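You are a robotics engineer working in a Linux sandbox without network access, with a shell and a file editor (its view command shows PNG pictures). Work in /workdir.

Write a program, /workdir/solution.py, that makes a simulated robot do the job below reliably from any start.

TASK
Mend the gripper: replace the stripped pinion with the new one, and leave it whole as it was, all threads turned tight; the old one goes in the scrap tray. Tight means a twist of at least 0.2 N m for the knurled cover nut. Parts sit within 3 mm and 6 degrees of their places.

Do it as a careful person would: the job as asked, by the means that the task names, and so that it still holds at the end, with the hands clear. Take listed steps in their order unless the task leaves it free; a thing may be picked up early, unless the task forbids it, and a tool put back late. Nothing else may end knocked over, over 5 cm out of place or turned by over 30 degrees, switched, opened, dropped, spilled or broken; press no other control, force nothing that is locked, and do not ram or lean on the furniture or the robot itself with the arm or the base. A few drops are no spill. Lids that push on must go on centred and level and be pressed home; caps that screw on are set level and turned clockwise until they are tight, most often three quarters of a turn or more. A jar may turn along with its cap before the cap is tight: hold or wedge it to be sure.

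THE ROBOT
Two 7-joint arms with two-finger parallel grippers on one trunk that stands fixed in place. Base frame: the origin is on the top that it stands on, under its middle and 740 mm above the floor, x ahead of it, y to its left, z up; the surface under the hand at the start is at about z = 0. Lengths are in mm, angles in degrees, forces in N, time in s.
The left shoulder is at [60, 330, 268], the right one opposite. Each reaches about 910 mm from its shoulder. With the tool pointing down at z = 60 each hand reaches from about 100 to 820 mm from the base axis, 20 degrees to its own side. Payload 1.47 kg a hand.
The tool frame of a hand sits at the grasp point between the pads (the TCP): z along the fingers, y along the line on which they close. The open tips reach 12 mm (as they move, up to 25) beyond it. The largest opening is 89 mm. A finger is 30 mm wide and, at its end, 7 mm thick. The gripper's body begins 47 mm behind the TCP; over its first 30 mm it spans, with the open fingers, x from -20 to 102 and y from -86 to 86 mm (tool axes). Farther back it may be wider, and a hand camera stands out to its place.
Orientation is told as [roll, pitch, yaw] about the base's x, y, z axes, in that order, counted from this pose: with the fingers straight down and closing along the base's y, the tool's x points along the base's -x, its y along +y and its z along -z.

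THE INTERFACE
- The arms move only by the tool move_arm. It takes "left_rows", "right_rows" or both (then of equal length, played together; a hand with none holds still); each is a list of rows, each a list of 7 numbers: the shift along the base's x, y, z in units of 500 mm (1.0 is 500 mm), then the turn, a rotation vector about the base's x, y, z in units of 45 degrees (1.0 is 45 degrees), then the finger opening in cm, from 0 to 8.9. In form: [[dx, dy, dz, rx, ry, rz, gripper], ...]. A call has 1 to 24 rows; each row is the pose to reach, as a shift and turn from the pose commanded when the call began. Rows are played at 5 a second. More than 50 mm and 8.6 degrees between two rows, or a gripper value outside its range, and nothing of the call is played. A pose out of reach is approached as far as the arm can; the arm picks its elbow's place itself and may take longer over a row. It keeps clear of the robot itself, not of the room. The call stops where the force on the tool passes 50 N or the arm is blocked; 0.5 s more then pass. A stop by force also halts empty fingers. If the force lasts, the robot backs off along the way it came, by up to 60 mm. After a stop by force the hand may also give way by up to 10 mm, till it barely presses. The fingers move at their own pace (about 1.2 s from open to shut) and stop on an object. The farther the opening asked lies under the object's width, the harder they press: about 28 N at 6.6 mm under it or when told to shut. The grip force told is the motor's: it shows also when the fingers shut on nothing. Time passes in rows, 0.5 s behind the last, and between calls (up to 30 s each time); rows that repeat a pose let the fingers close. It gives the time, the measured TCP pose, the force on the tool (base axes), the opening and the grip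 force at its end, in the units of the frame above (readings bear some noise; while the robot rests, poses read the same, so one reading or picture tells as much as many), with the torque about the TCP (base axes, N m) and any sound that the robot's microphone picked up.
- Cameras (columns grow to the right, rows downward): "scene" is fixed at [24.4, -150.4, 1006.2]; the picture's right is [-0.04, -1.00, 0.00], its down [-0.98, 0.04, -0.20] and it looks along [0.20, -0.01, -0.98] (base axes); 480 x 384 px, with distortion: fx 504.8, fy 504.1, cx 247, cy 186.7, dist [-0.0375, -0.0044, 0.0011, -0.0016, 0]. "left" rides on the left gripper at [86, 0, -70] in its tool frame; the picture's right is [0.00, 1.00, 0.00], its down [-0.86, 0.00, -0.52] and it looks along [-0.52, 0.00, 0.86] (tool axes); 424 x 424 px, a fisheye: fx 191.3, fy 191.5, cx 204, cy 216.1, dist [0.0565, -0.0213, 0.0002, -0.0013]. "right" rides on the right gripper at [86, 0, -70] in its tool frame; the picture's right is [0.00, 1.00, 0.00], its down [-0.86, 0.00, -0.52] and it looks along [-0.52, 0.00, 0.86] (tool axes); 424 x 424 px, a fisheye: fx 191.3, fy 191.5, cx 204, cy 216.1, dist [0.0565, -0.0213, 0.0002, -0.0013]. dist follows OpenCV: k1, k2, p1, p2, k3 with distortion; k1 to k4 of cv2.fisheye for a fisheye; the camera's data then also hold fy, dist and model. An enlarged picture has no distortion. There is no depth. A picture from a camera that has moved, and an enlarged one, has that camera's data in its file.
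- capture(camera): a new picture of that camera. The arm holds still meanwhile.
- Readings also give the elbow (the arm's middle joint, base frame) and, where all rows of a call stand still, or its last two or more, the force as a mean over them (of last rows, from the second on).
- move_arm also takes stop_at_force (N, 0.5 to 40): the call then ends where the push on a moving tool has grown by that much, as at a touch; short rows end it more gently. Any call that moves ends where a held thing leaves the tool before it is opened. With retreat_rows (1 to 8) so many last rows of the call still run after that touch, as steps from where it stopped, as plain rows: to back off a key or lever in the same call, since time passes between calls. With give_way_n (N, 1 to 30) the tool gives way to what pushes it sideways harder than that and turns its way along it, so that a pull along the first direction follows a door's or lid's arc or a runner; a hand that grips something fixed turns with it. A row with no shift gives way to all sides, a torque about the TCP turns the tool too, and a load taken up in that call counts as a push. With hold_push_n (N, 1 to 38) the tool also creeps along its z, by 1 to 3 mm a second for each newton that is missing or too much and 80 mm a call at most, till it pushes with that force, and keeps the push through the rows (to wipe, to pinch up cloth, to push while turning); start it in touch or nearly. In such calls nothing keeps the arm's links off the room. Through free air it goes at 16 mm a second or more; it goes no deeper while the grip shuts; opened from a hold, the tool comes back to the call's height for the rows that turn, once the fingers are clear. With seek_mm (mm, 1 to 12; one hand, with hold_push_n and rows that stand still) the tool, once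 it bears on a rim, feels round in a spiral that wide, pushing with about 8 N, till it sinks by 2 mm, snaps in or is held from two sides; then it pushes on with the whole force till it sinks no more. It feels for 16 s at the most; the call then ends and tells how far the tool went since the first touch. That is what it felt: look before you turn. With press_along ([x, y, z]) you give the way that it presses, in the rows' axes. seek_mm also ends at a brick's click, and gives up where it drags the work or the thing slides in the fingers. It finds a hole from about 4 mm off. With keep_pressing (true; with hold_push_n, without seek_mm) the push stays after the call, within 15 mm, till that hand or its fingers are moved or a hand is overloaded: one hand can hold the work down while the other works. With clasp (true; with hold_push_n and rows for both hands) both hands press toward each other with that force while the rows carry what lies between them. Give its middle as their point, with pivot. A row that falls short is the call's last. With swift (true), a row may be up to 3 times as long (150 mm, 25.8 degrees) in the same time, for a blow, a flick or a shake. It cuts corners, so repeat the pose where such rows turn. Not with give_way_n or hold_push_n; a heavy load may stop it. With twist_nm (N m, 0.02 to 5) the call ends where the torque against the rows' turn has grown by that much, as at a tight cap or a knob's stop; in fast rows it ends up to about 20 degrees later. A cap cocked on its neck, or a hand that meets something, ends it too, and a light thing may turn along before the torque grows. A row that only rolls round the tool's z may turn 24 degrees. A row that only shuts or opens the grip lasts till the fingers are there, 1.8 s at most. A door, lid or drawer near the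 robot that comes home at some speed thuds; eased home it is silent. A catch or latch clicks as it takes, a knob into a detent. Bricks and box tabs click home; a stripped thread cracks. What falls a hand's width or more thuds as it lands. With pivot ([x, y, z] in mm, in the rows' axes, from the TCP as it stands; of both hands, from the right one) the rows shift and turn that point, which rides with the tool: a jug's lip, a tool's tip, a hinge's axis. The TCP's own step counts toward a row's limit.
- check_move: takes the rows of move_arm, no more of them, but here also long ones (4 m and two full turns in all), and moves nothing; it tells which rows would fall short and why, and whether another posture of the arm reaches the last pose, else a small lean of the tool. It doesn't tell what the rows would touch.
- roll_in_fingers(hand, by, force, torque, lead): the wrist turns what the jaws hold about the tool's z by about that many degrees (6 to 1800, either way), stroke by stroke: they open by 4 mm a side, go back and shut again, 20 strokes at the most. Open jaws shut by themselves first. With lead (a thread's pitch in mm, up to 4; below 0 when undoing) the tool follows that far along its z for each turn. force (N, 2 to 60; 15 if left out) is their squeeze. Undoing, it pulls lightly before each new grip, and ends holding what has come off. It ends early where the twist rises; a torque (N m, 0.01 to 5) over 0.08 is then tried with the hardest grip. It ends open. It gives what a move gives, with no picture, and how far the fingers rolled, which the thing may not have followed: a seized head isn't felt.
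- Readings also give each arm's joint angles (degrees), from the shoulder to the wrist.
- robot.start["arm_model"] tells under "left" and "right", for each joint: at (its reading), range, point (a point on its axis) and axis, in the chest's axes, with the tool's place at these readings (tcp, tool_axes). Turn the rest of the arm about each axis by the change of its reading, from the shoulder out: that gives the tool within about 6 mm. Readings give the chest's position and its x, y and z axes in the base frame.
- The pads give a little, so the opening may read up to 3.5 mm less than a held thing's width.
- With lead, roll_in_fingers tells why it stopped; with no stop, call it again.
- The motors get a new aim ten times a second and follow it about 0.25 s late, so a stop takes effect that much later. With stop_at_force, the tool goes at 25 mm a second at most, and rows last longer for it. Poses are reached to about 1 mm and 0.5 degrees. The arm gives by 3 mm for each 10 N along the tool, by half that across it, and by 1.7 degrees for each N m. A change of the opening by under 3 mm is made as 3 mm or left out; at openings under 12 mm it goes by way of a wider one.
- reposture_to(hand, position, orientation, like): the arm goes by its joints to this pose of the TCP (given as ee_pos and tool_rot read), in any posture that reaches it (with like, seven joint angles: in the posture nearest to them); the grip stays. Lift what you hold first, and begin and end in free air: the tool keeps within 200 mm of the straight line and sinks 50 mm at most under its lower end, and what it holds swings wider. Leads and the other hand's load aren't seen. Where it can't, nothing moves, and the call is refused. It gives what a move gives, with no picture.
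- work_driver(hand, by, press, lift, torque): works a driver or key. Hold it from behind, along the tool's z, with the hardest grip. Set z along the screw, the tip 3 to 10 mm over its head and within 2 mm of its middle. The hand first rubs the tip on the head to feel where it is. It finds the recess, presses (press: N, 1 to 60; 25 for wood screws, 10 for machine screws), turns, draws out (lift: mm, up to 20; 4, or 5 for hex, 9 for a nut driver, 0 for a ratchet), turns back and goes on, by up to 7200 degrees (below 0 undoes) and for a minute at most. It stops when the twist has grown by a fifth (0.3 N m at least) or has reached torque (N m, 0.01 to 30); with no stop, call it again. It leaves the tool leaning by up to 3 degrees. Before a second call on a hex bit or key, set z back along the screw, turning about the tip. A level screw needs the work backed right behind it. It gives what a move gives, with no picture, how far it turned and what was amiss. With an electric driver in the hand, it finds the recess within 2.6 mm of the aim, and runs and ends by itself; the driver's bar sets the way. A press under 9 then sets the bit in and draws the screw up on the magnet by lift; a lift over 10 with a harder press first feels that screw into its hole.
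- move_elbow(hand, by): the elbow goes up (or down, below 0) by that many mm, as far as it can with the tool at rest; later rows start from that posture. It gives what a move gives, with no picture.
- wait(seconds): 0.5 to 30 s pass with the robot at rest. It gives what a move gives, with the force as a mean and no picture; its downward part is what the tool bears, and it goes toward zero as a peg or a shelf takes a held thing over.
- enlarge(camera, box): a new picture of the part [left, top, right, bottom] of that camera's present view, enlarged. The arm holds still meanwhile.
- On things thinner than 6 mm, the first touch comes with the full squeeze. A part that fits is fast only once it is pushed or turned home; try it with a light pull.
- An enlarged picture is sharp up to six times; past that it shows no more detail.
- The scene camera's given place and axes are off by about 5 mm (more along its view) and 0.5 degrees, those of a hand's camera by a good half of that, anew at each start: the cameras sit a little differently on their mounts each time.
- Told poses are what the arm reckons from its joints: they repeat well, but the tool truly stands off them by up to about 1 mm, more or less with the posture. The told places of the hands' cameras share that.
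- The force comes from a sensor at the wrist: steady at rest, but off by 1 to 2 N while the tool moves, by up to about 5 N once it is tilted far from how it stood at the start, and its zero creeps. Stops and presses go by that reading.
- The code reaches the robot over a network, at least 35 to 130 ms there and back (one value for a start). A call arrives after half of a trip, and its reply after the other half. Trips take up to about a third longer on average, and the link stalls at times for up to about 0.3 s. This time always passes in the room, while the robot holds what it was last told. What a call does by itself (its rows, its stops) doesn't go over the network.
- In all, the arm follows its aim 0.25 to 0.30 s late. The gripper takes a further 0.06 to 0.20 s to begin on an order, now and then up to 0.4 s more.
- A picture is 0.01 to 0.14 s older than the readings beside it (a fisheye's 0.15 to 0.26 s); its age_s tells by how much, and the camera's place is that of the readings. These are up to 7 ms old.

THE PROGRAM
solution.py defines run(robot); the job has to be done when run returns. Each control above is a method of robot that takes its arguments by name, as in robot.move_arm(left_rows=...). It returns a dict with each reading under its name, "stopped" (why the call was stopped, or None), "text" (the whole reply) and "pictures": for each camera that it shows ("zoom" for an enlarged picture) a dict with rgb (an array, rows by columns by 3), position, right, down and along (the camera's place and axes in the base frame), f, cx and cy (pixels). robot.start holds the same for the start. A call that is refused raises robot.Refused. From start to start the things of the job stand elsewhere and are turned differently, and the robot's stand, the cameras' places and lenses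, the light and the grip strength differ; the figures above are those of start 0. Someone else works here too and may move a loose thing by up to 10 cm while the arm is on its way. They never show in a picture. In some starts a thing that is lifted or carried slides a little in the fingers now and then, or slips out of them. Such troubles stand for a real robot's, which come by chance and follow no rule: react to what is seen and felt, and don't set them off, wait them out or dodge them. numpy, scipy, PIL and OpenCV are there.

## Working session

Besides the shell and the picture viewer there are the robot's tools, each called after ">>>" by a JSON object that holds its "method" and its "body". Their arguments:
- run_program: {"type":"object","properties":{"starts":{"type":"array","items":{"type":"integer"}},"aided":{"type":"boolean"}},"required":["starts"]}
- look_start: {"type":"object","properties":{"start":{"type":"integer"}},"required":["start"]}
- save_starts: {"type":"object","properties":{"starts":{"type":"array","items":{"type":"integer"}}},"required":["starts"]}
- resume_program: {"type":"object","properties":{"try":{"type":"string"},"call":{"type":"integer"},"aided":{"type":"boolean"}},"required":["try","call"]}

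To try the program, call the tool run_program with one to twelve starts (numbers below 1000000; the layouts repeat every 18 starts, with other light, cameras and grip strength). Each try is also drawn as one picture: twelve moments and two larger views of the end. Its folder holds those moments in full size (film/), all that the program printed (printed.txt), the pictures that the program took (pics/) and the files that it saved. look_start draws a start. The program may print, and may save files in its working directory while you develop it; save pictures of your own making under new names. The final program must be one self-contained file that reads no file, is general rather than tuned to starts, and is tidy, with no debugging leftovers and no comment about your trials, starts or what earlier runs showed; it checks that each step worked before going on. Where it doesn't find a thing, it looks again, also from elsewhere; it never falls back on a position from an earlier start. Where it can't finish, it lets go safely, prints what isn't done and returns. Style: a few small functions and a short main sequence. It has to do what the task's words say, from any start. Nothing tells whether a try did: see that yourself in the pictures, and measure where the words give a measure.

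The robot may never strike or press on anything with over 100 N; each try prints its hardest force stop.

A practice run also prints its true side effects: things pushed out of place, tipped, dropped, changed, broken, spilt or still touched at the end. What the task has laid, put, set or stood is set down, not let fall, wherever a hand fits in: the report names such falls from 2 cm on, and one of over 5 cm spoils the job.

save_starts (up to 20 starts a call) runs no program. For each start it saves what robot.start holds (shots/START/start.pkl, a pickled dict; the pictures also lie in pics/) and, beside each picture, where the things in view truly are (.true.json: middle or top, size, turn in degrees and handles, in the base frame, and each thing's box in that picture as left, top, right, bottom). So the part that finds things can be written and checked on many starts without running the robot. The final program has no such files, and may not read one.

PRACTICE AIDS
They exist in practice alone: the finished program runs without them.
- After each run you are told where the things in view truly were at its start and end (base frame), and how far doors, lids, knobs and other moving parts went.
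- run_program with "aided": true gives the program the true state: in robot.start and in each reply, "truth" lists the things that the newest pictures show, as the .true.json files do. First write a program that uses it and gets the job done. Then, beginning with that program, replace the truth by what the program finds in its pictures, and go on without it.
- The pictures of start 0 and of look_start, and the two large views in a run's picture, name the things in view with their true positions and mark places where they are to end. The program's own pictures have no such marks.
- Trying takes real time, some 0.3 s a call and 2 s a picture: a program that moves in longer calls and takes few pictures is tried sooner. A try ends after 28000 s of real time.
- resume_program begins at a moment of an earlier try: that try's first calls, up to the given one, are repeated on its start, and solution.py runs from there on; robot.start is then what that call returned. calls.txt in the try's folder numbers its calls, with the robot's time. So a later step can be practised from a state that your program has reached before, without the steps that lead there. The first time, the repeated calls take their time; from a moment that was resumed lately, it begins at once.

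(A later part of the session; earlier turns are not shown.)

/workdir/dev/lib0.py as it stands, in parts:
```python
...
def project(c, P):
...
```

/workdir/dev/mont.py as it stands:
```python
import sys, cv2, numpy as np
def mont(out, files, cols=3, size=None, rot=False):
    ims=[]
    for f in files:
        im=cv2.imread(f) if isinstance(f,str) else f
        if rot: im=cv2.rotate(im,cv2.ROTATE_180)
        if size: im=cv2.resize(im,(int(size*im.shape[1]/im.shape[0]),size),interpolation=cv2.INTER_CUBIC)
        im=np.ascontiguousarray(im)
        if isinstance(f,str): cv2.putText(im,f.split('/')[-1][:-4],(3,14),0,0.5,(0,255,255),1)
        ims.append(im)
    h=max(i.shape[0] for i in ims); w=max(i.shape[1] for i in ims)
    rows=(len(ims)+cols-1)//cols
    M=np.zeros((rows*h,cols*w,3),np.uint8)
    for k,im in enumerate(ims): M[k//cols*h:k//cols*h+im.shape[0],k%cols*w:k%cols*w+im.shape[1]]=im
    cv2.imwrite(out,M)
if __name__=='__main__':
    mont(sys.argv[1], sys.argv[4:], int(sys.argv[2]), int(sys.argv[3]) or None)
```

```bash
cd /workdir; ls -la --time-style=full-iso runs/*/solution.py runs/*/printed.txt | awk '{print $7,$9}' | tail -6; cut -c1-230 runs/*8_start0/printed.txt
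```

```text
11:47:22.459892230 runs/008_start0/printed.txt
11:43:18.693669401 runs/008_start0/solution.py
11:45:31.355887543 runs/008_start4/printed.txt
11:43:18.900415169 runs/008_start4/solution.py
11:46:54.943891069 runs/008_start5/printed.txt
11:43:18.809418164 runs/008_start5/solution.py
[] t=3.2 pos=[ 250.6 -560.1  380.1] rot=[0.0, -0.1, 0.1] w=88.8 gf=0.1 F=[ 0.1  0.2 -0.4] T=[-0.03  0.01 -0.01] j=[-71.1, -34.9, 13.6, 121.9, 7.8, 92.1, 120.4] stop=None ["right joints allow a turn about the tool's z of: [120.0, -
[] t=8.0 pos=[299.7 100.6 150.3] rot=[0.3, 0.0, 60.3] w=88.8 gf=0.0 F=[-0.2  0.2  0.1] T=[-0.04 -0.03  0.01] j=[37.3, -20.7, 6.4, 151.0, 3.1, 49.9, -78.4] stop=None ["left joints allow a turn about the tool's z of: [150.0, -300.0]
37 120 left hand would fall short: row 1 (row 1: joint 2, 4 at its end (1 is at the shoulder); short by 50.0 mm and 0.0 degrees; no clear posture reaches the last pose from here)
37 150 left hand would fall short: row 1 (row 1: joint 4 at its end (1 is at the shoulder); short by 27.0 mm and 0.0 degrees; no clear posture reaches the last pose from here; it does with the tool turned by
37 180 every row is in reach
37 210 every row is in reach
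37 240 every row is in reach
37 640 every row is in reach
37 670 every row is in reach
37 700 every row is in reach
37 730 left hand would fall short: row 1 (row 1: the arm is stretched; short by 6.0 mm and 0.0 degrees; no clear posture reaches the last pose from here; it does with the tool turned by [-7.0, -13.0, 0.0] de
115 120 left hand would fall short: row 1 (row 1: the arm would meet the robot's body; short by 39.0 mm and 0.0 degrees; no clear posture reaches the last pose from here)
115 150 left hand would fall short: row 1 (row 1: the arm would meet the robot's body; short by 15.0 mm and 0.0 degrees; no clear posture reaches the last pose from here; it does with the tool turned by [-4.0
115 180 every row is in reach
115 210 every row is in reach
115 240 every row is in reach
115 640 every row is in reach
115 670 every row is in reach
115 700 every row is in reach
115 730 left hand would fall short: row 1 (row 1: the arm is stretched; short by 12.0 mm and 0.0 degrees; no clear posture reaches the last pose from here; it does with the tool turned by [-7.0, -13.0, 0.0] d
200 120 left hand would fall short: row 1 (row 1: the arm would meet the robot's body; short by 33.0 mm and 0.0 degrees; no clear posture reaches the last pose from here; it does with the tool turned by [15.0
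200 150 left hand would fall short: row 1 (row 1: the arm would meet the robot's body; short by 5.0 mm and 0.0 degrees; no clear posture reaches the last pose from here; it does with the tool turned by [-4.0,
200 180 every row is in reach
200 210 every row is in reach
200 240 every row is in reach
200 640 every row is in reach
200 670 every row is in reach
200 700 every row is in reach
200 730 left hand would fall short: row 1 (row 1: the arm is stretched; short by 30.0 mm and 0.0 degrees; no clear posture reaches the last pose from here; it does with the tool turned by [-15.0, -26.0, 0.0] 
{'stopped': None, 'text': 'left hand would fall short: row 1 (row 1: the arm is stretched; short by 30.0 mm and 0.0 degrees; no clear posture reaches the last pose from here; it does with the tool turned by [-15.0, -26.0, 0.0] deg
[above] t=15.0 real=38 pos=[ 257.9 -179.9  130.1] rot=[0.0, -0.1, -43.7] w=35.9 gf=0.1 F=[0.1 0.2 0.2] T=[-0.03  0.01  0.01] j7=-146.6 j3=26.0 stop=None
[0.3 0.  0. ] [0.4 0.1 0.2]
[0.6 0.  0. ] [0.4 0.1 0. ]
[0.9 0.  0. ] [0.4 0.1 0.1]
[1.2 0.  0. ] [ 1.5  0.1 -0.1]
[0.9 0.  0. ] [ 0.5  0.3 -0.1]
[0.6 0.  0. ] [ 0.7  0.3 -0.1]
[0.3 0.  0. ] [ 0.7  0.3 -0.1]
[0. 0. 0.] [-0.5  0.3 -0.1]
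[at] t=22.3 real=47 pos=[ 257.4 -179.8  115.1] rot=[0.0, 0.0, -43.7] w=35.9 gf=0.0 F=[0.2 0.1 0.2] T=[-0.02  0.03  0.  ] j7=-146.0 j3=25.7 stop=None
["left joints allow a turn about the tool's z of"]
[shut] t=24.3 real=51 pos=[ 258.  -179.5  115.2] rot=[0.1, 0.1, -43.6] w=25.9 gf=27.6 F=[0.4 3.7 1.1] T=[-0.05  0.07  0.  ] j7=-146.0 j3=25.7 stop=None
[turn] t=27.5 real=60 pos=[ 258.3 -179.3  116.1] rot=[0.0, 0.2, -103.4] w=25.9 gf=26.7 F=[-0.3  2.7  3.3] T=[ 0.08 -0.07 -0.02] j7=138.4 j3=-20.9 stop=None
[back] t=32.1 real=67 pos=[ 258.2 -180.1  116.2] rot=[0.2, -0.1, -44.0] w=35.9 gf=0.0 F=[0.1 0.3 0. ] T=[-0.04  0.02  0.  ] j7=-145.8 j3=27.0 stop=None
     knurled cover nut [258.0, -180.0, 94.0] -150.0 0 [86.0, 101.0]
     knurled cover nut [352.0, -180.0, 93.0] -90.0 0 [86.0, 101.0]
[shut] t=34.1 real=73 pos=[ 258.3 -179.9  116.3] rot=[0.2, -0.1, -43.9] w=25.7 gf=27.2 F=[0.2 0.3 0. ] T=[-0.03  0.02  0.01] j7=-145.7 j3=27.0 stop=None
[turn] t=37.3 real=83 pos=[ 258.3 -179.7  117.2] rot=[0.0, 0.0, -103.6] w=25.7 gf=27.8 F=[0.  0.3 2.3] T=[-0.02 -0.04 -0.02] j7=138.9 j3=-18.9 stop=None
[back] t=41.3 real=91 pos=[ 257.7 -180.3  116.5] rot=[0.0, 0.1, -44.2] w=35.6 gf=0.1 F=[ 0.2  0.2 -0.3] T=[-0.02  0.02  0.  ] j7=-146.6 j3=25.7 stop=None
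[shut] t=43.2 real=97 pos=[ 258.5 -179.6  116.3] rot=[0.0, 0.2, -43.6] w=25.7 gf=27.4 F=[0.4 0.6 0.1] T=[-0.04  0.   -0.01] j7=-146.2 j3=25.5 stop=None
[turn] t=46.4 real=109 pos=[ 258.4 -179.7  117.4] rot=[0.0, 0.1, -103.5] w=25.7 gf=27.5 F=[-0.8  0.7  2.4] T=[ 0.01  0.02 -0.03] j7=138.3 j3=-21.0 stop=None
[back] t=50.4 real=117 pos=[ 257.5 -180.2  117.4] rot=[-0.1, -0.1, -44.0] w=35.6 gf=0.1 F=[0.2 0.1 0.1] T=[-0.01  0.03  0.  ] j7=-146.0 j3=26.8 stop=None
[shut] t=52.3 real=121 pos=[ 258.1 -179.6  117.3] rot=[0.0, 0.0, -43.8] w=25.9 gf=26.6 F=[0.3 3.5 1. ] T=[-0.03  0.08  0.  ] j7=-146.0 j3=26.7 stop=None
[turn] t=55.5 real=132 pos=[ 258.4 -179.7  118.2] rot=[-0.2, 0.2, -103.6] w=25.9 gf=27.2 F=[-0.4  3.8  2.9] T=[ 0.03 -0.01 -0.03] j7=138.2 j3=-20.8 stop=None
[back] t=59.7 real=140 pos=[ 257.7 -179.9  117.8] rot=[-0.1, -0.1, -44.0] w=35.9 gf=0.0 F=[0.5 0.2 0. ] T=[-0.03  0.06  0.  ] j7=-146.2 j3=26.7 stop=None
[shut] t=61.7 real=145 pos=[ 258.3 -179.6  117.9] rot=[0.0, 0.0, -43.9] w=25.7 gf=27.2 F=[0.1 3.3 1.1] T=[-0.01  0.03  0.02] j7=-146.1 j3=26.6 stop=None
[turn] t=64.9 real=154 pos=[ 258.3 -179.5  118.8] rot=[-0.1, 0.1, -103.7] w=25.7 gf=27.4 F=[-0.1  4.1  2.8] T=[-0.02  0.04 -0.02] j7=138.9 j3=-18.7 stop=None
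[back] t=69.1 real=163 pos=[ 258.2 -180.   119.3] rot=[0.0, -0.1, -44.1] w=35.6 gf=0.1 F=[ 0.6  0.2 -0.1] T=[-0.02  0.08  0.  ] j7=-145.8 j3=28.0 stop=None
[shut] t=70.8 real=168 pos=[ 258.4 -179.6  119.2] rot=[0.1, -0.1, -43.7] w=25.7 gf=27.1 F=[ 0.5  0.4 -0.3] T=[-0.03  0.05  0.  ] j7=-145.5 j3=27.9 stop=None
[turn] t=74.0 real=177 pos=[ 258.4 -179.6  120.5] rot=[0.0, -0.2, -103.6] w=25.7 gf=27.2 F=[0.2 0.7 2.3] T=[ 0.02  0.06 -0.02] j7=139.2 j3=-18.1 stop=None
[pull] t=75.2 real=180 pos=[ 258.4 -179.6  120.5] rot=[0.0, -0.2, -103.6] w=25.7 gf=27.7 F=[ 1.5 -2.2 -3.4] T=[-0.08  0.05  0.03] j7=139.2 j3=-18.0 stop=None
[back] t=80.0 real=191 pos=[ 257.7 -180.2  119.9] rot=[-0.1, -0.2, -43.9] w=35.6 gf=0.2 F=[ 0.2  0.3 -0.4] T=[-0.05  0.03  0.01] j7=-145.3 j3=28.9 stop=None
     knurled cover nut [258.0, -180.0, 98.0] -89.0 0 [91.0, 106.0]
     knurled cover nut [352.0, -180.0, 93.0] -90.0 0 [86.0, 101.0]
[shut] t=82.0 real=196 pos=[ 258.1 -179.4  119.7] rot=[0.0, 0.0, -43.7] w=25.9 gf=27.5 F=[0.5 4.  0.9] T=[-0.07  0.06  0.  ] j7=-145.2 j3=28.8 stop=None
[turn] t=85.2 real=207 pos=[ 258.4 -179.6  120.4] rot=[-0.1, 0.2, -103.3] w=25.9 gf=27.9 F=[-0.2  4.1  2.8] T=[ 0.01  0.05 -0.03] j7=139.9 j3=-16.8 stop=None
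[pull] t=86.4 real=211 pos=[ 258.4 -179.6  120.4] rot=[-0.1, 0.3, -103.6] w=25.9 gf=27.3 F=[ 0.6  2.7 -4. ] T=[-0.02 -0.02  0.03] j7=139.8 j3=-16.7 stop=None
[back] t=91.4 real=222 pos=[ 257.6 -179.8  120.8] rot=[0.0, -0.1, -44.1] w=35.9 gf=0.1 F=[0.2 0.3 0.1] T=[-0.05  0.04  0.  ] j7=-145.5 j3=29.2 stop=None
[shut] t=93.3 real=226 pos=[ 258.1 -179.7  120.9] rot=[0.1, -0.1, -43.8] w=25.7 gf=27.1 F=[0.2 0.4 0.1] T=[-0.03 -0.01 -0.03] j7=-145.1 j3=29.1 stop=None
[turn] t=96.5 real=236 pos=[ 257.9 -179.8  121.2] rot=[0.0, -0.2, -103.5] w=25.7 gf=26.7 F=[0.8 0.  0.2] T=[0.   0.06 0.  ] j7=140.5 j3=-14.4 stop=None
[pull] t=97.7 real=238 pos=[ 258.1 -180.6  123.6] rot=[0.0, -0.2, -103.7] w=25.7 gf=27.6 F=[ 0.2  0.2 -0.7] T=[-0.03  0.04  0.  ] j7=140.4 j3=-14.4 stop=None
[lift] t=98.7 real=241 pos=[ 257.9 -179.6  143.5] rot=[0.0, -0.2, -103.7] w=25.7 gf=27.3 F=[ 0.3  0.3 -0.5] T=[-0.05  0.04  0.01] j7=140.8 j3=-14.5 stop=None
     knurled cover nut [258.0, -180.0, 121.0] 151.0 0 [114.0, 129.0]
     knurled cover nut [352.0, -180.0, 93.0] -90.0 0 [86.0, 101.0]
```

```bash
cd /workdir; head -16 runs/008_start4/printed.txt | cut -c1-330 | grep -v '^\[[-0-9]'; cd dev; python3 mont.py m1.png 3 300 ../runs/008_start4/film/0[0-5]*.png
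```

```text
[] t=2.4 pos=[ 248.8 -560.7  379.4] rot=[0.1, -0.1, 0.1] w=88.7 gf=0.0 F=[-0.3  0.1  0. ] T=[-0.01 -0.05  0.01] j=[-64.1, -34.2, 8.8, 122.3, 5.1, 91.6, 123.3] stop=None ["right joints allow a turn about the tool's z of: [120.0, -360.0]"]
[] t=7.4 pos=[300.  100.4 149.6] rot=[0.1, 0.2, 60.0] w=88.7 gf=0.1 F=[-0.2  0.  -0.5] T=[ 0.   -0.03  0.  ] j=[35.2, -20.9, 8.4, 151.3, 4.2, 49.5, -79.7] stop=None ["left joints allow a turn about the tool's z of: [150.0, -300.0]"]
[above] t=13.1 real=24 pos=[ 181.2 -174.8  164.4] rot=[0.3, 0.3, -46.7] w=36.5 gf=0.0 F=[-0.6 -0.4  1.4] T=[ 0.03 -0.03 -0.01] j7=-142.7 j3=33.8 stop=stopped in row 2 (left hand): the force on the tool passed its limit at 50 N (the readings are from after the stop); the commanded pose is now the measured one
[at] t=20.4 real=42 pos=[ 180.3 -187.   163.2] rot=[0.7, -0.6, -46.4] w=37.7 gf=3.2 F=[ 1.3  3.4 15.5] T=[ 0.16 -0.44  0.07] j7=-140.4 j3=33.4 stop=None
["left joints allow a turn about the tool's z of"]
[shut] t=21.8 real=46 pos=[ 185.2 -186.6  164.7] rot=[0.7, -1.1, -45.9] w=19.1 gf=4.7 F=[ 6.9  4.  16.2] T=[ 0.03 -0.53  0.1 ] j7=-140.3 j3=33.1 stop=None
[turn] t=22.6 real=51 pos=[ 181.  -187.6  163.9] rot=[0.1, -1.0, -34.2] w=18.3 gf=1.9 F=[ 4.1  0.8 14. ] T=[ 0.02 -0.31  0.  ] j7=-128.9 j3=31.9 stop=None
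[back] t=25.6 real=60 pos=[ 181.2 -176.8  155. ] rot=[0.9, 1.2, -79.5] w=36.0 gf=1.1 F=[0.3 4.6 1.4] T=[ 0.06 -0.17  0.1 ] j7=-171.2 j3=41.9 stop=stopped in row 5 (left hand): the arm was blocked (hand on something outside); the commanded pose is now the measured one
```

View /workdir/dev/m1.png

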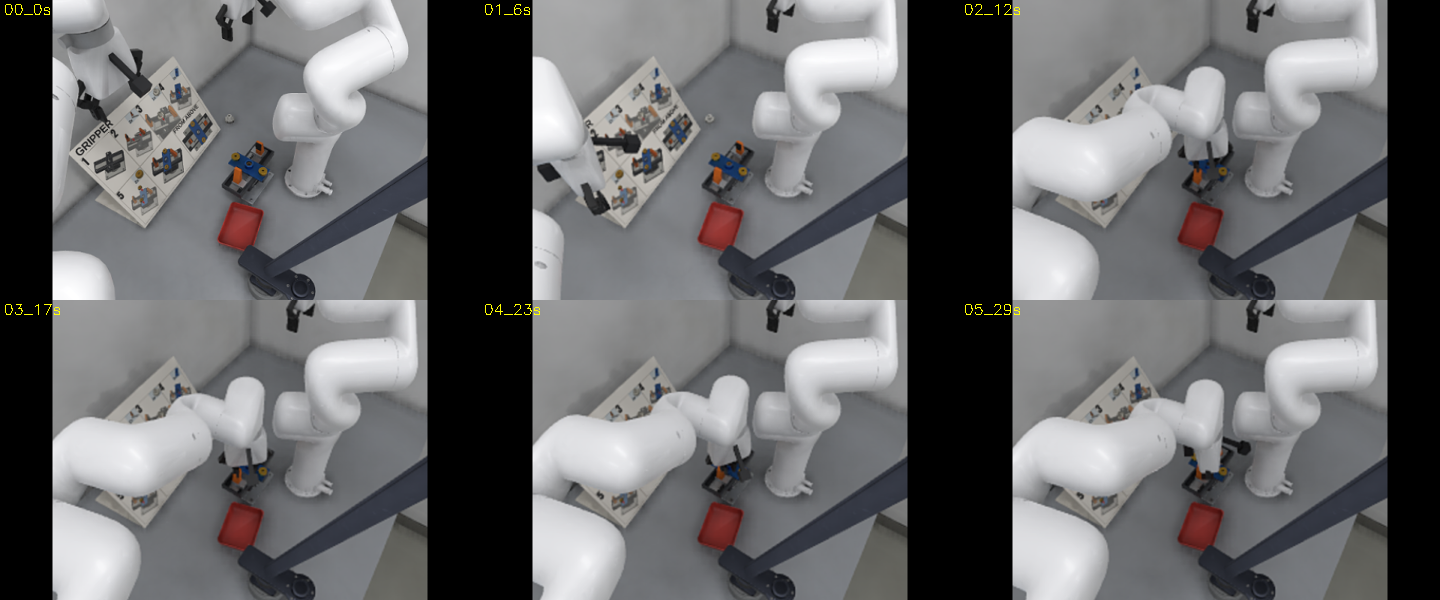

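```bash
cd /workdir/dev; cat > vis.py <<'EOF'
import pickle, json, numpy as np, cv2
from lib0 import project
def ortho(c, centre, z, half, res, yaw=0):
    n=int(2*half/res); g=(np.arange(n)-(n-1)/2)*res
    a=np.radians(yaw); X,Y=np.meshgrid(g,g,indexing='ij')
    P=np.stack([centre[0]-X*np.cos(a)+Y*np.sin(a), centre[1]-X*np.sin(a)-Y*np.cos(a), np.full_like(X,z)],-1)
    uv=project(c,P.reshape(-1,3)).reshape(n,n,2).astype(np.float32)
    uv[((P-c['position'])@c['along'])<1]=-10
    return cv2.remap(c['rgb'],uv[...,0],uv[...,1],cv2.INTER_CUBIC)[:,:,::-1].copy()
def start(s): return pickle.load(open(f'/workdir/shots/{s}/start.pkl','rb'))
def things(s):
    T={}
    for c in ['scene','left','right']:
        for t in json.load(open(f'/workdir/shots/{s}/pics/000_{c}.true.json'))['things']: T.setdefault(t['name'],t)
    return T
def load(f): return pickle.load(open(f,'rb'))
EOF
python3 -c "
from vis import *; from mont import mont
ims=[]
for s,cam in [(0,'right'),(4,'right'),(1,'right'),(13,'right'),(10,'left'),(14,'right')]:
    im=ortho(start(s)['pictures'][cam],(300,-100),0,1000,4)
    for k in range(0,500,50): cv2.line(im,(k,0),(k,5),(0,255,255)); cv2.line(im,(0,k),(5,k),(0,255,255))
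    cv2.putText(im,str(s),(10,30),0,1,(0,255,255)); ims.append(im)
mont('m1.png',ims,3)
r='../runs/003_start0/'
a=ortho(load(r+'top_z.pkl'),(305,-180),81,110,0.33); b=ortho(load(r+'near_z.pkl'),(305,-180),86,110,0.33)
for im in (a,b):
    for k in range(-100,101,10):
        p=int(round(332.5-k/0.33)); cv2.line(im,(p,0),(p,10 if k%50 else 25),(0,255,255)); cv2.line(im,(0,p),(10 if k%50 else 25,p),(0,255,255))
mont('m2.png',[a,b],2)
"
```

```text
(no output)
```

View /workdir/dev/m1.png

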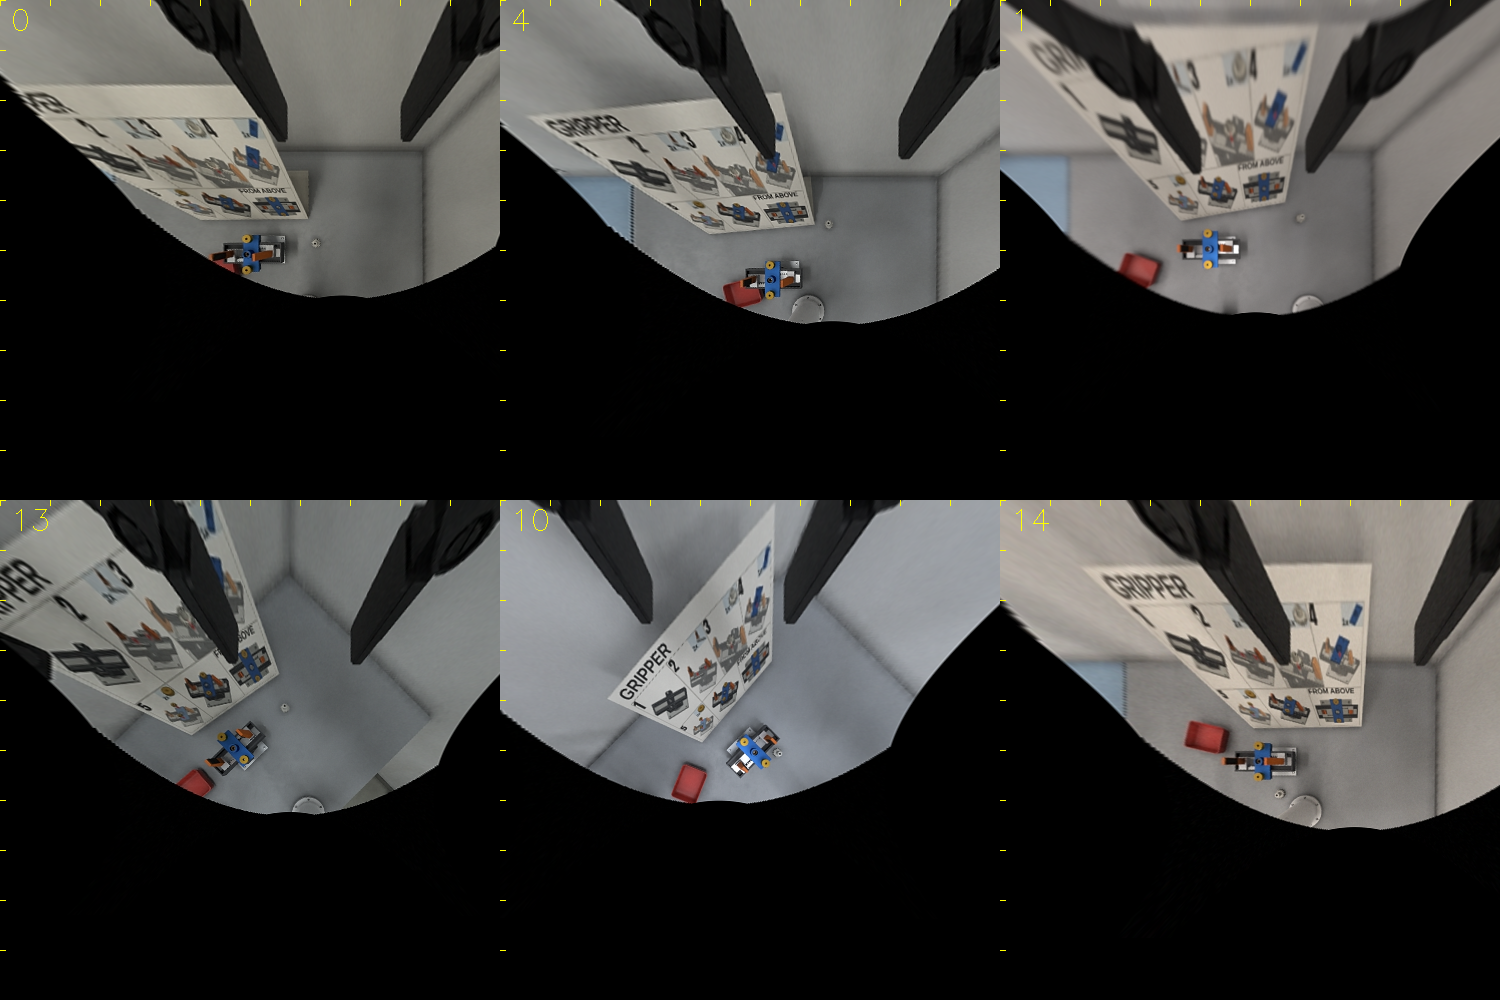

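View /workdir/dev/m2.png

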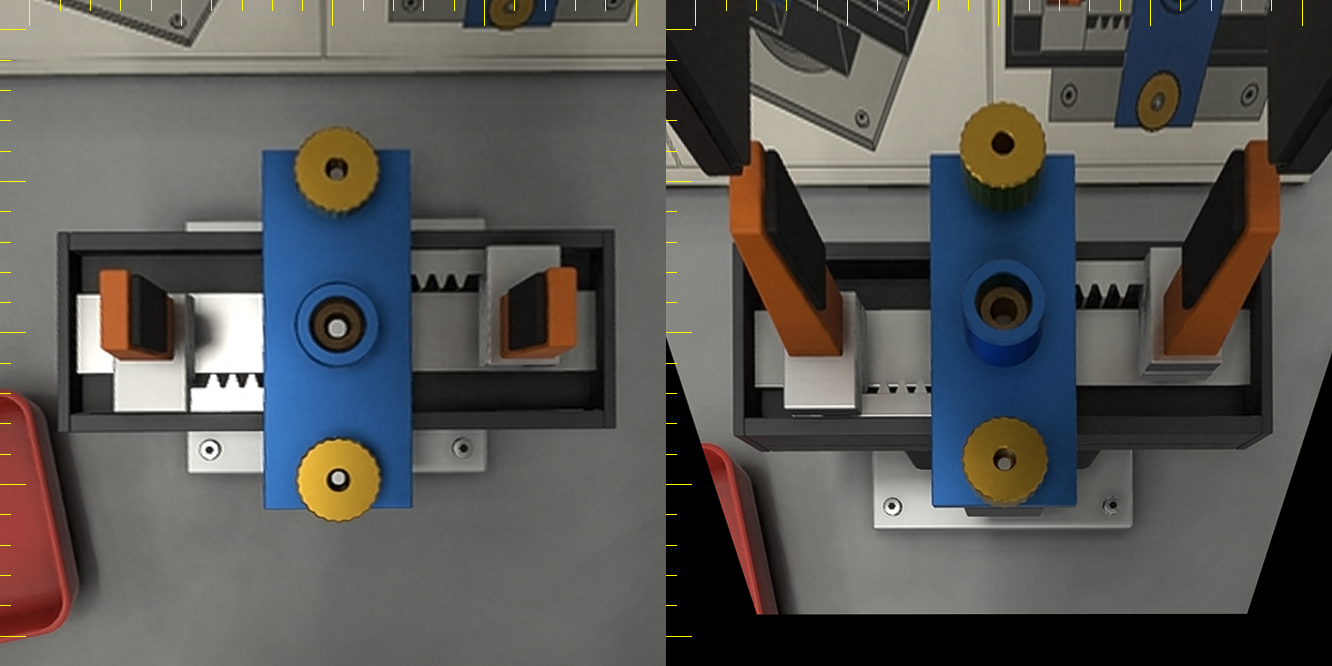

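```bash
cd /workdir; cat > dev/base.py <<'EOF'
import pickle, time
import numpy as np
import cv2
from scipy.spatial.transform import Rotation as Rot

LOG = open('log.txt', 'w')
def log(*a):
    print(*a, file=LOG, flush=True)

class Blocked(Exception):
    pass

def wrap(a, period=360.0):
    return (a + period / 2) % period - period / 2

class Hand:
    def __init__(self, robot, side):
        self.robot, self.side = robot, side
        model = robot.start['arm_model'][side]
        self.shoulder = np.array(model['point'][0][:2])
        self.read(robot.start)
        self.opening = self.width
    def read(self, reply):
        s = self.side
        self.reply = reply
        self.pos = np.array(reply[s + '_ee_pos'], float)
        self.rot = Rot.from_euler('xyz', reply[s + '_tool_rot'], degrees=True)
        self.width = reply[s + '_width']
        self.force = np.array(reply[s + '_contact_force'], float)
        self.torque = np.array(reply[s + '_wrist_torque'], float)
        self.joints = reply[s + '_joint angles']
        self.yaw = self.unwrap(self.pos, reply[s + '_tool_rot'][2], self.joints[6] * (1 if s == 'left' else -1))
        return reply
    def outward(self, p):
        d = np.asarray(p)[:2] - self.shoulder
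        return np.degrees(np.arctan2(d[1], d[0])) + 180
    def unwrap(self, p, yaw, twist=0.0):
        mid = self.outward(p) + twist
        return mid + wrap(yaw - mid)
    def play(self, steps, **kw):
        rows = [[*map(float, np.asarray(d) / 500), *map(float, np.asarray(r) / 45), float(g) / 10] for d, r, g in steps]
        self.opening = steps[-1][2]
        return self.read(self.robot.move_arm(**{self.side + '_rows': rows}, **kw))
    def shift(self, d=(0, 0, 0), turn=0.0, opening=None, step=45.0, astep=8.0, rest=0, **kw):
        g = self.opening if opening is None else opening
        d = np.asarray(d, float); r = np.array([0, 0, turn]) if np.isscalar(turn) else np.asarray(turn)
        n = int(max(1, np.ceil(np.linalg.norm(d) / step), np.ceil(np.linalg.norm(r) / astep)))
        return self.play([(d * min(i + 1, n) / n, r * min(i + 1, n) / n, g) for i in range(n + rest)], **kw)
    def go(self, p, yaw=None, opening=None, step=45.0, **kw):
        p = np.array(p, float)
        yaw = self.yaw if yaw is None else self.unwrap(p, yaw)
        while True:
            turn = yaw - self.yaw
            part = min(1.0, 170 / max(abs(turn), 1e-6), 23 * step / max(np.linalg.norm(p - self.pos), 1e-6))
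            aim = Rot.from_euler('z', self.yaw + turn * part, degrees=True)
            reply = self.shift((p - self.pos) * part, (aim * self.rot.inv()).as_rotvec(degrees=True), opening, step, **kw)
            if 'out of reach' in reply['text'] or (reply['stopped'] and not kw):
                self.note('BLOCKED'); raise Blocked(reply['text'])
            if part == 1.0 or reply['stopped']:
                return reply
    def settle(self, p, yaw=None, tol=0.3):
        for _ in range(4):
            self.go(p, yaw)
            if np.linalg.norm((self.pos - p)[:2]) < tol and abs(self.pos[2] - p[2]) < 0.7:
                break
    def note(self, tag):
        d = self.reply
        extra = [l[:170] for l in d['text'].split('\n') if not l.startswith(('t:', 'left_', 'right_', 'chest')) and 'allow a turn' not in l]
        log(f"[{tag}] t={d['t']} p={self.pos} r={d[self.side+'_tool_rot']} w={self.width} F={self.force} T={self.torque} j3={self.joints[2]} j7={self.joints[6]} {extra if extra else ''}")

def project(c, P):
    P = np.asarray(P, float) - c['position']
    q = np.stack([P@c['right'], P@c['down'], P@c['along']], -1)
    fy = c.get('fy', c['f']); k = c.get('dist')
    if c.get('model') == 'fisheye':
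        r = np.hypot(q[...,0], q[...,1]); t = np.arctan2(r, q[...,2])
        td = t*(1+k[0]*t**2+k[1]*t**4+k[2]*t**6+k[3]*t**8)
        x, y = q[...,0]*td/np.maximum(r,1e-9), q[...,1]*td/np.maximum(r,1e-9)
    else:
        x, y = q[...,0]/q[...,2], q[...,1]/q[...,2]
        if k is not None:
            r2 = x*x+y*y; s = 1+k[0]*r2+k[1]*r2**2+k[4]*r2**3
            x, y = x*s+2*k[2]*x*y+k[3]*(r2+2*x*x), y*s+k[2]*(r2+2*y*y)+2*k[3]*x*y
    return np.stack([c['cx']+c['f']*x, c['cy']+fy*y], -1)

R0 = np.diag([-1.0, 1.0, -1.0])
def lens(h):
    c0 = h.robot.start['pictures'][h.side] if not hasattr(h, 'c0') else h.c0
    T = h.rot.as_matrix() @ R0
    return dict(c0, position=h.pos + T @ [86, 0, -70], right=T @ [0, 1, 0], down=T @ [-0.856, 0, -0.517], along=T @ [-0.517, 0, 0.856])
def shot(h, name, P=None, half=25):
    if P is None:
        d = h.robot.capture(camera=h.side); c = d['pictures'][h.side]
    else:
        c0 = lens(h); u, v = project(c0, P)
        k = max(35, half * c0['f'] / np.linalg.norm(np.array(P) - c0['position']))
        k = min(k, 211); u = np.clip(u, k, 423 - k); v = np.clip(v, k, 423 - k)
        d = h.robot.enlarge(camera=h.side, box=[int(u - k), int(v - k), int(u + k), int(v + k)]); c = d['pictures']['zoom']
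    c = dict(c, tcp=h.pos.copy(), rpy=h.reply[h.side + '_tool_rot'], width=h.width, truth=d.get('truth'), aim=P)
    pickle.dump(c, open(name + '.pkl', 'wb')); cv2.imwrite(name + '.png', c['rgb'][:, :, ::-1])
    return d
def truth(d, names=('nut','cover','pinion','jaw')):
    log('    ' + '; '.join(f"{t['name'][-9:]} {[int(x) for x in t['centre']]} y{t['yaw']:.0f} t{t['tilt']}" for t in d['truth'] if any(n in t['name'] for n in names)))
EOF
cat dev/base.py > solution.py; cat >> solution.py <<'EOF'

def parking(robot, L, R, nut):
    L.go([L.pos[0], L.pos[1], 380]); L.go([nut[0]+130, nut[1]+130, 330], 30); L.go([nut[0]+130, nut[1]+130, 200], 110)
    def probe(tag):
        out = []
        for z in (115, 200):
            s = ''
            for tw in range(-150, 151, 30):
                P = np.array([nut[0], nut[1], z]); turn = L.outward(P) + tw - L.yaw
                d = robot.check_move(left_rows=[[0,0,0,0,0,float(turn/45),3.6], [*map(float,(P-L.pos)/500),0,0,float(turn/45),3.6]])
                s += '.' if 'every row' in d['text'] else 'X'
            out.append(s)
        log(tag, R.pos, R.joints, R.reply['right_elbow'], out)
    probe('start')
    for name, P, like in [('plain', [350,-480,500], [-30,-25,0,100,0,100,150]), ('A', [350,-480,500], [45,-25,-70,100,0,100,100]),
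                          ('B', [350,-480,500], [-135,10,110,100,0,100,100]), ('C', [200,-600,500], [-70,-25,0,100,0,100,120])]:
        try:
            R.read(robot.reposture_to(hand='right', position=P, orientation=[0,0,30], like=like)); probe(name)
        except robot.Refused as e:
            log(name, 'refused', e)
    for P in ([100,0,40],[60,0,40],[0,0,150],[60,-200,40]):
        d = robot.check_move(left_rows=[[*map(float,(np.array(P)+[0,0,200]-L.pos)/500),0,0,0,3.6],[*map(float,(np.array(P)-L.pos)/500),0,0,0,3.6]])
        log(P, d['text'][:150])

def stroke(h, turn, opening, astep=23.5, **kw):
    n = int(np.ceil(abs(turn) / astep))
    return h.play([((0,0,0), (0,0,turn*(i+1)/n), opening) for i in range(n)], **kw)

def undo(h, p):
    h.go([p[0],p[1],190], h.outward(p)-155, opening=36); h.settle([p[0],p[1],125]); h.settle([p[0],p[1],115.5]); h.note('at nut')
    for k in range(9):
        h.shift(opening=18); stroke(h, 310, 18)
        if k >= 6:
            z = h.pos[2]; h.shift((0,0,3), rest=1); h.note('pull')
            if h.pos[2] - z > 1.5: break
            h.shift((0,0,-3))
        h.play([((0,0,0),(0,0,0),36), ((0,0,.86),(0,0,0),36)] + [((0,0,.86),(0,0,-310*(i+1)/14),36) for i in range(14)])
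    h.shift((0,0,20)); h.note('off')

def put(h, p, yaw, z, name):
    h.go([h.pos[0],h.pos[1],190]); h.go([p[0],p[1],190], yaw); shot(h, name+'_carry', h.pos-[0,0,15], 40)
    h.go([p[0],p[1],z+6]); h.shift((0,0,-12), step=1.5, stop_at_force=3); h.note('put '+name)
    h.shift(opening=45); h.go([p[0],p[1],110]); truth(shot(h, name+'_lies', [p[0],p[1],15], 70 if name=='cover' else 30)); h.go([p[0],p[1],190])

def run(robot):
    T = robot.start['truth']
    get = lambda n: sorted([t['centre'] for t in T if t['name'] == n])
    nuts = get('knurled cover nut'); c = get('gear cover')[0]
    L, R = Hand(robot, 'left'), Hand(robot, 'right')
    if c[1] < -170:
        return parking(robot, L, R, nuts[0])
    R.go([R.pos[0], R.pos[1], 420]); R.go([330,-450,480], -90)
    h = L
    h.go([h.pos[0], h.pos[1], 340]); h.go([c[0],c[1],300], 0)
    for yaw in (0, 90, 180, 250):
        h.go([c[0],c[1],200], yaw); shot(h, f'cal{yaw}', [c[0],c[1],101], 70)
    undo(h, nuts[0]); shot(h, 'nut0_held', h.pos-[0,0,15], 30)
    put(h, [c[0]+20,c[1]+160], 180, 30, 'nut0')
    undo(h, nuts[1]); shot(h, 'nut1_held', h.pos-[0,0,15], 30)
    put(h, [c[0]+80,c[1]+160], 180, 30, 'nut1')
    h.go([c[0],c[1],170], 90, opening=38); shot(h, 'cover_before', [c[0],c[1],90], 70)
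    h.settle([c[0],c[1],125]); h.settle([c[0],c[1],113]); h.shift(opening=18); h.note('cover grip'); shot(h, 'cover_grip', [c[0],c[1],90], 70)
    h.shift((0,0,20), step=3, stop_at_force=10); h.note('cover up'); truth(shot(h, 'cover_up', [c[0],c[1],110], 70))
    h.go([c[0],c[1],190]); shot(h, 'cover_held', h.pos-[0,0,25], 70)
    put(h, [c[0]-60,c[1]-200], 90, 32, 'cover')
    for yaw in (180, 90):
        h.go([c[0],c[1],180], yaw, opening=28); shot(h, f'open{yaw}', [c[0],c[1],80], 70); shot(h, f'openz{yaw}', [c[0],c[1],80], 25)
    h.settle([c[0],c[1],125]); h.settle([c[0],c[1],108]); h.shift(opening=8); h.note('old grip'); shot(h, 'old_grip', [c[0],c[1],85], 30)
    h.shift((0,0,30), step=3, stop_at_force=10); h.note('old up'); truth(shot(h, 'old_up', h.pos-[0,0,20], 30))
    put(h, get('scrap tray')[0], 150, 42, 'old')
    for yaw in (180, 135, 90):
        h.go([c[0],c[1],170], yaw); shot(h, f'empty{yaw}', [c[0],c[1],80], 70); shot(h, f'emptyz{yaw}', [c[0],c[1],80], 25)
    h.go([c[0]-86,c[1],190], 180); shot(h, 'emptytop', [c[0],c[1],80], 35)
    h.go([c[0],c[1],190], 90)
EOF
```

```text
(no output)
```

>>> {"method": "run_program", "body": {"starts": [11,4,14], "aided": true}}

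```text
start 11: the program ran to its end; ended at 256 s after 154 calls; force stops 0; side effects: none; picture: runs/009_start11/film.png
truly, at the start (base frame, mm): gripper jaw middle [248.0, -2.0, 105.0], turned -90.0 degrees; gripper jaw middle [262.0, -58.0, 105.0], turned 90.0 degrees; new pinion middle [329.0, -223.0, 13.0], turned 47.0 degrees; gear cover middle [255.0, -30.0, 91.0], turned -90.0 degrees; knurled cover nut middle [208.0, -30.0, 93.0], turned -90.0 degrees; knurled cover nut middle [302.0, -30.0, 93.0], turned -90.0 degrees; stripped pinion middle [255.0, -30.0, 83.0], turned -90.0 degrees; scrap top [240.0, 222.0, 4.0], turned -82.0 degrees; leaflet middle [536.0, -12.0, 133.0], turned -92.0 degrees; scrap tray middle [240.0, 222.0, 14.0], turned -82.0 degrees
truly, at the end (base frame, mm): gripper jaw middle [248.0, -2.0, 105.0], turned -90.0 degrees; gripper jaw middle [262.0, -58.0, 105.0], turned 90.0 degrees; new pinion middle [329.0, -223.0, 13.0], turned 47.0 degrees; gear cover middle [195.0, -231.0, 10.0], turned -90.0 degrees; knurled cover nut middle [276.0, 129.0, 8.0], turned -171.0 degrees; knurled cover nut middle [337.0, 129.0, 8.0], turned 179.0 degrees; stripped pinion middle [240.0, 222.0, 17.0], turned -30.0 degrees; scrap top [238.0, 230.0, 4.0], turned -81.0 degrees; leaflet middle [536.0, -12.0, 133.0], turned -92.0 degrees; scrap tray middle [238.0, 230.0, 14.0], turned -81.0 degrees

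start 4: the program ran to its end; ended at 22 s after 121 calls; force stops 0; side effects: none; picture: runs/009_start4/film.png
truly, at the start (base frame, mm): gripper jaw middle [198.0, -202.0, 105.0], turned -90.0 degrees; gripper jaw middle [212.0, -258.0, 105.0], turned 90.0 degrees; new pinion middle [404.0, -409.0, 13.0], turned -155.0 degrees; gear cover middle [205.0, -230.0, 91.0], turned -90.0 degrees; knurled cover nut middle [158.0, -230.0, 93.0], turned -90.0 degrees; knurled cover nut middle [252.0, -230.0, 93.0], turned -90.0 degrees; stripped pinion middle [205.0, -230.0, 83.0], turned -90.0 degrees; scrap top [136.0, -84.0, 4.0], turned -74.0 degrees; leaflet middle [480.0, -136.0, 133.0], turned -85.0 degrees
truly, at the end (base frame, mm): gripper jaw middle [198.0, -202.0, 105.0], turned -90.0 degrees; gripper jaw middle [212.0, -258.0, 105.0], turned 90.0 degrees; new pinion middle [404.0, -409.0, 13.0], turned -155.0 degrees; gear cover middle [205.0, -230.0, 91.0], turned -90.0 degrees; knurled cover nut middle [158.0, -230.0, 93.0], turned -90.0 degrees; knurled cover nut middle [252.0, -230.0, 93.0], turned -90.0 degrees; stripped pinion middle [205.0, -230.0, 83.0], turned -90.0 degrees; scrap top [136.0, -84.0, 4.0], turned -74.0 degrees; leaflet middle [480.0, -136.0, 133.0], turned -85.0 degrees; scrap tray middle [136.0, -84.0, 14.0], turned -74.0 degrees

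start 14: the program ran to its end; ended at 22 s after 121 calls; force stops 0; side effects: none; picture: runs/009_start14/film.png
truly, at the start (base frame, mm): gripper jaw middle [248.0, -202.0, 105.0], turned -90.0 degrees; gripper jaw middle [262.0, -258.0, 105.0], turned 90.0 degrees; new pinion middle [129.0, -232.0, 13.0], turned 9.0 degrees; gear cover middle [255.0, -230.0, 91.0], turned -90.0 degrees; knurled cover nut middle [208.0, -230.0, 93.0], turned -90.0 degrees; knurled cover nut middle [302.0, -230.0, 93.0], turned -90.0 degrees; stripped pinion middle [255.0, -230.0, 83.0], turned -90.0 degrees; scrap top [343.0, 35.0, 4.0], turned -103.0 degrees; leaflet middle [485.0, -335.0, 133.0], turned -89.0 degrees; scrap tray middle [343.0, 35.0, 14.0], turned -103.0 degrees
truly, at the end (base frame, mm): gripper jaw middle [248.0, -202.0, 105.0], turned -90.0 degrees; gripper jaw middle [262.0, -258.0, 105.0], turned 90.0 degrees; new pinion middle [129.0, -232.0, 13.0], turned 9.0 degrees; gear cover middle [255.0, -230.0, 91.0], turned -90.0 degrees; knurled cover nut middle [208.0, -230.0, 93.0], turned -90.0 degrees; knurled cover nut middle [302.0, -230.0, 93.0], turned -90.0 degrees; stripped pinion middle [255.0, -230.0, 83.0], turned -90.0 degrees; scrap top [343.0, 35.0, 4.0], turned -103.0 degrees; scrap tray middle [343.0, 35.0, 14.0], turned -103.0 degrees; leaflet middle [485.0, -335.0, 133.0], turned -89.0 degrees
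```

```bash
cd /workdir; cat runs/009_start4/log.txt runs/009_start14/log.txt; cut -c1-260 runs/009_start11/log.txt
```

```text
start [ 374.4 -428.7  377.7] [-59.5, -33.5, 28.8, 118.1, 15.4, 91.9, 145.6] [18.9, -211.0, 538.0] ['XXXXXXXXXXX', 'XXXXXXXXXXX']
plain [ 350.2 -479.8  500. ] [-16.7, -19.6, -7.4, 90.3, -2.4, 109.1, 125.5] [10.9, -322.0, 562.1] ['XXXXXXXXXXX', 'XXXXXXXXXXX']
A [ 349.8 -479.9  500.2] [23.6, -25.5, -32.0, 90.0, -14.3, 111.2, 139.0] [-8.0, -390.1, 552.0] ['XX.XX.XX...', 'XXXXXXXX...']
B [ 349.8 -480.1  500.2] [-138.9, 30.9, 140.3, 88.8, -21.0, 114.5, 146.8] [-4.9, -432.0, 540.1] ['XX.XX.XX...', 'X.XXX.X....']
C [ 199.3 -599.7  499.7] [-43.0, -24.3, -12.3, 93.5, -5.3, 110.1, 93.9] [-2.1, -288.2, 556.0] ['XXXXXXXXXXX', 'XXXXXXXXXXX']
[100, 0, 40] left hand would fall short: row 2 (row 2: the arm would meet the robot's body; short by 23.0 mm and 0.0 degrees; no clear posture reaches the last pos
[60, 0, 40] left hand would fall short: row 2 (row 2: the arm would meet the robot's body; short by 121.0 mm and 0.0 degrees; no clear posture reaches the last po
[0, 0, 150] left hand would fall short: row 1, 2 (row 1: the arm would meet the robot's body; short by 14.0 mm and 0.0 degrees; no clear posture reaches the last 
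[60, -200, 40] left hand would fall short: row 1, 2 (row 1: the arm would meet the other arm; short by 100.0 mm and 0.0 degrees; no clear posture reaches the last po
start [ 338.2 -517.8  355.5] [-55.5, -28.8, 15.9, 121.8, 7.6, 86.0, 137.9] [17.0, -241.9, 549.3] ['XXXX.XX.XX.', 'XXXXXXXXXXX']
plain [ 350.5 -479.7  499.8] [-16.2, -19.8, -7.5, 90.5, -2.8, 108.9, 126.0] [9.9, -322.9, 560.9] ['...........', '.XXX.X.....']
A [ 350.2 -480.1  500.1] [23.9, -25.3, -32.3, 89.8, -14.3, 111.4, 138.9] [-7.0, -389.9, 552.0] ['...........', '...........']
B [ 350.  -479.6  500.2] [-139.0, 31.1, 140.7, 89.1, -21.2, 114.4, 146.8] [-5.8, -432.0, 540.0] ['...........', '...........']
C [ 200.1 -600.   499.7] [-43.4, -24.1, -12.1, 93.5, -5.1, 110.1, 93.8] [-1.0, -288.0, 555.9] ['..XX.XX.XX.', 'XXXXXXXXXXX']
[100, 0, 40] left hand would fall short: row 2 (row 2: the arm would meet the robot's body; short by 23.0 mm and 0.0 degrees; no clear posture reaches the last pos
[60, 0, 40] left hand would fall short: row 2 (row 2: the arm would meet the robot's body; short by 120.0 mm and 0.0 degrees; no clear posture reaches the last po
[0, 0, 150] left hand would fall short: row 1, 2 (row 1: the arm would meet the robot's body; short by 13.0 mm and 0.0 degrees; no clear posture reaches the last 
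[60, -200, 40] left hand would fall short: row 1, 2 (row 1: the arm would meet the other arm; short by 110.0 mm and 0.0 degrees; no clear posture reaches the last po
[at nut] t=30.7 p=[207.8 -30.1 115.8] r=[0.0, 0.3, -42.2] w=36.0 F=[-0.6 -0.1  0.1] T=[ 0.02 -0.09  0.  ] j3=-11.4 j7=-153.7 
[pull] t=92.6 p=[207.4 -30.1 124. ] r=[0.0, 0.5, -92.5] w=25.7 F=[ 0.   0.2 -0.1] T=[-0.06 -0.01  0.  ] j3=21.7 j7=152.9 
[off] t=93.4 p=[207.9 -30.3 144.2] r=[0.0, 0.4, -92.5] w=25.7 F=[-0.1  0.2  0. ] T=[-0.06 -0.03  0.01] j3=21.5 j7=152.1 
[put nut0] t=100.5 p=[275.  129.5  29.8] r=[-0.2, -0.1, -180.0] w=25.7 F=[-0.3  0.4  0.2] T=[-0.08 -0.06 -0.01] j3=-11.6 j7=45.8 ["stopped in row 6 (left hand): the force on the tool changed by as much as was asked; the commanded pose now lies on the row's lin
    ipper jaw [248, -2, 105] y-90 t0; ipper jaw [262, -58, 105] y90 t0; ew pinion [329, -223, 13] y47 t0; ear cover [255, -30, 91] y-90 t0; cover nut [276, 129, 8] y-171 t0; cover nut [302, -30, 93] y-90 t0; ed pinion [255, -30, 83] y-90 t0
[at nut] t=117.3 p=[302.6 -30.1 115.3] r=[0.0, -0.3, -31.2] w=36.0 F=[-0.1  0.2 -0.3] T=[-0.05 -0.01  0.  ] j3=-33.5 j7=-156.8 
[pull] t=178.5 p=[302.2 -30.1 123.9] r=[0.0, -0.1, -81.2] w=26.0 F=[-0.2  0.2 -0.5] T=[-0.05 -0.04  0.  ] j3=18.9 j7=155.5 
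[off] t=179.3 p=[302.3 -29.7 143.4] r=[0.0, -0.1, -81.2] w=26.0 F=[-0.1 -0.2  0.2] T=[ 0.01 -0.01  0.  ] j3=19.0 j7=154.6 
[put nut1] t=186.8 p=[335.6 129.7  30.2] r=[0.1, -0.1, -179.9] w=26.0 F=[-0.1  0.4 -0.1] T=[-0.09 -0.02  0.01] j3=-9.2 j7=35.6 ["stopped in row 6 (left hand): the force on the tool changed by as much as was asked; the commanded pose now lies on the row's line,
    ipper jaw [248, -2, 105] y-90 t0; ipper jaw [262, -58, 105] y90 t0; ew pinion [329, -223, 13] y47 t0; ear cover [255, -30, 91] y-90 t0; cover nut [276, 129, 8] y-171 t0; cover nut [337, 129, 8] y179 t0; ed pinion [255, -30, 83] y-90 t0
[cover grip] t=202.3 p=[254.9 -30.4 112.9] r=[-0.1, 0.2, 90.1] w=26.0 F=[-0.4  0.   0. ] T=[-0.02 -0.07 -0.02] j3=-0.8 j7=-28.4 
[cover up] t=204.3 p=[255.1 -29.4 132.9] r=[-0.1, 0.2, 90.1] w=26.0 F=[-0.1  0.3 -1.2] T=[-0.06 -0.03  0.01] j3=-0.6 j7=-28.4 
    ipper jaw [248, -2, 105] y-90 t0; ipper jaw [262, -58, 105] y90 t0; ew pinion [329, -223, 13] y47 t0; ear cover [255, -29, 111] y-90 t0; cover nut [276, 129, 8] y-171 t0; cover nut [337, 129, 8] y179 t0; ed pinion [255, -30, 83] y-90 t0
[put cover] t=212.8 p=[ 195.  -231.4   32.2] r=[0.0, 0.2, 89.9] w=26.0 F=[ 0.2 -0.2  0.7] T=[0.02 0.07 0.  ] j3=3.1 j7=-12.0 ["stopped in row 7 (left hand): the force on the tool changed by as much as was asked; the commanded pose now lies on the row's line, a
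    ipper jaw [248, -2, 105] y-90 t0; ipper jaw [262, -58, 105] y90 t0; ew pinion [329, -223, 13] y47 t0; ear cover [195, -231, 10] y-90 t0; cover nut [276, 129, 8] y-171 t0; cover nut [337, 129, 8] y179 t0; ed pinion [255, -30, 83] y-90 t0
[old grip] t=228.6 p=[255.1 -30.5 106.9] r=[0.2, -0.1, 89.9] w=16.0 F=[-0.3  0.   0.2] T=[-0.01 -0.04  0.01] j3=-11.1 j7=-28.6 
[old up] t=231.2 p=[255.3 -30.7 137.3] r=[0.1, -0.1, 89.9] w=16.0 F=[-0.3  0.3  0.1] T=[-0.04 -0.04  0.  ] j3=-10.7 j7=-27.9 
    ipper jaw [248, -2, 105] y-90 t0; ipper jaw [262, -58, 105] y90 t0; ew pinion [329, -223, 13] y47 t0; ear cover [195, -231, 10] y-90 t0; cover nut [276, 129, 8] y-171 t0; cover nut [337, 129, 8] y179 t0; ed pinion [255, -30, 114] y-90 t0
[put old] t=237.9 p=[240.3 221.9  40.7] r=[-0.2, -0.1, 149.9] w=16.0 F=[-0.5 -0.3  0.2] T=[ 0.04 -0.07  0.01] j3=-19.5 j7=13.2 ["stopped in row 7 (left hand): the force on the tool changed by as much as was asked; the commanded pose now lies on the row's line,
    ipper jaw [248, -2, 105] y-90 t0; ipper jaw [262, -58, 105] y90 t0; ew pinion [329, -223, 13] y47 t0; ear cover [195, -231, 10] y-90 t0; cover nut [276, 129, 8] y-171 t0; cover nut [337, 129, 8] y179 t0; ed pinion [240, 222, 17] y-30 t0
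```

```bash
cd /workdir/dev; r=../runs/009_start11; python3 mont.py m1.png 4 0 $r/{nut0_lies,cover_before,cover_held,cover_lies,open180,openz180,old_up,old_lies,empty180,emptyz180,empty90,emptytop}.png
```

```text
(no output)
```

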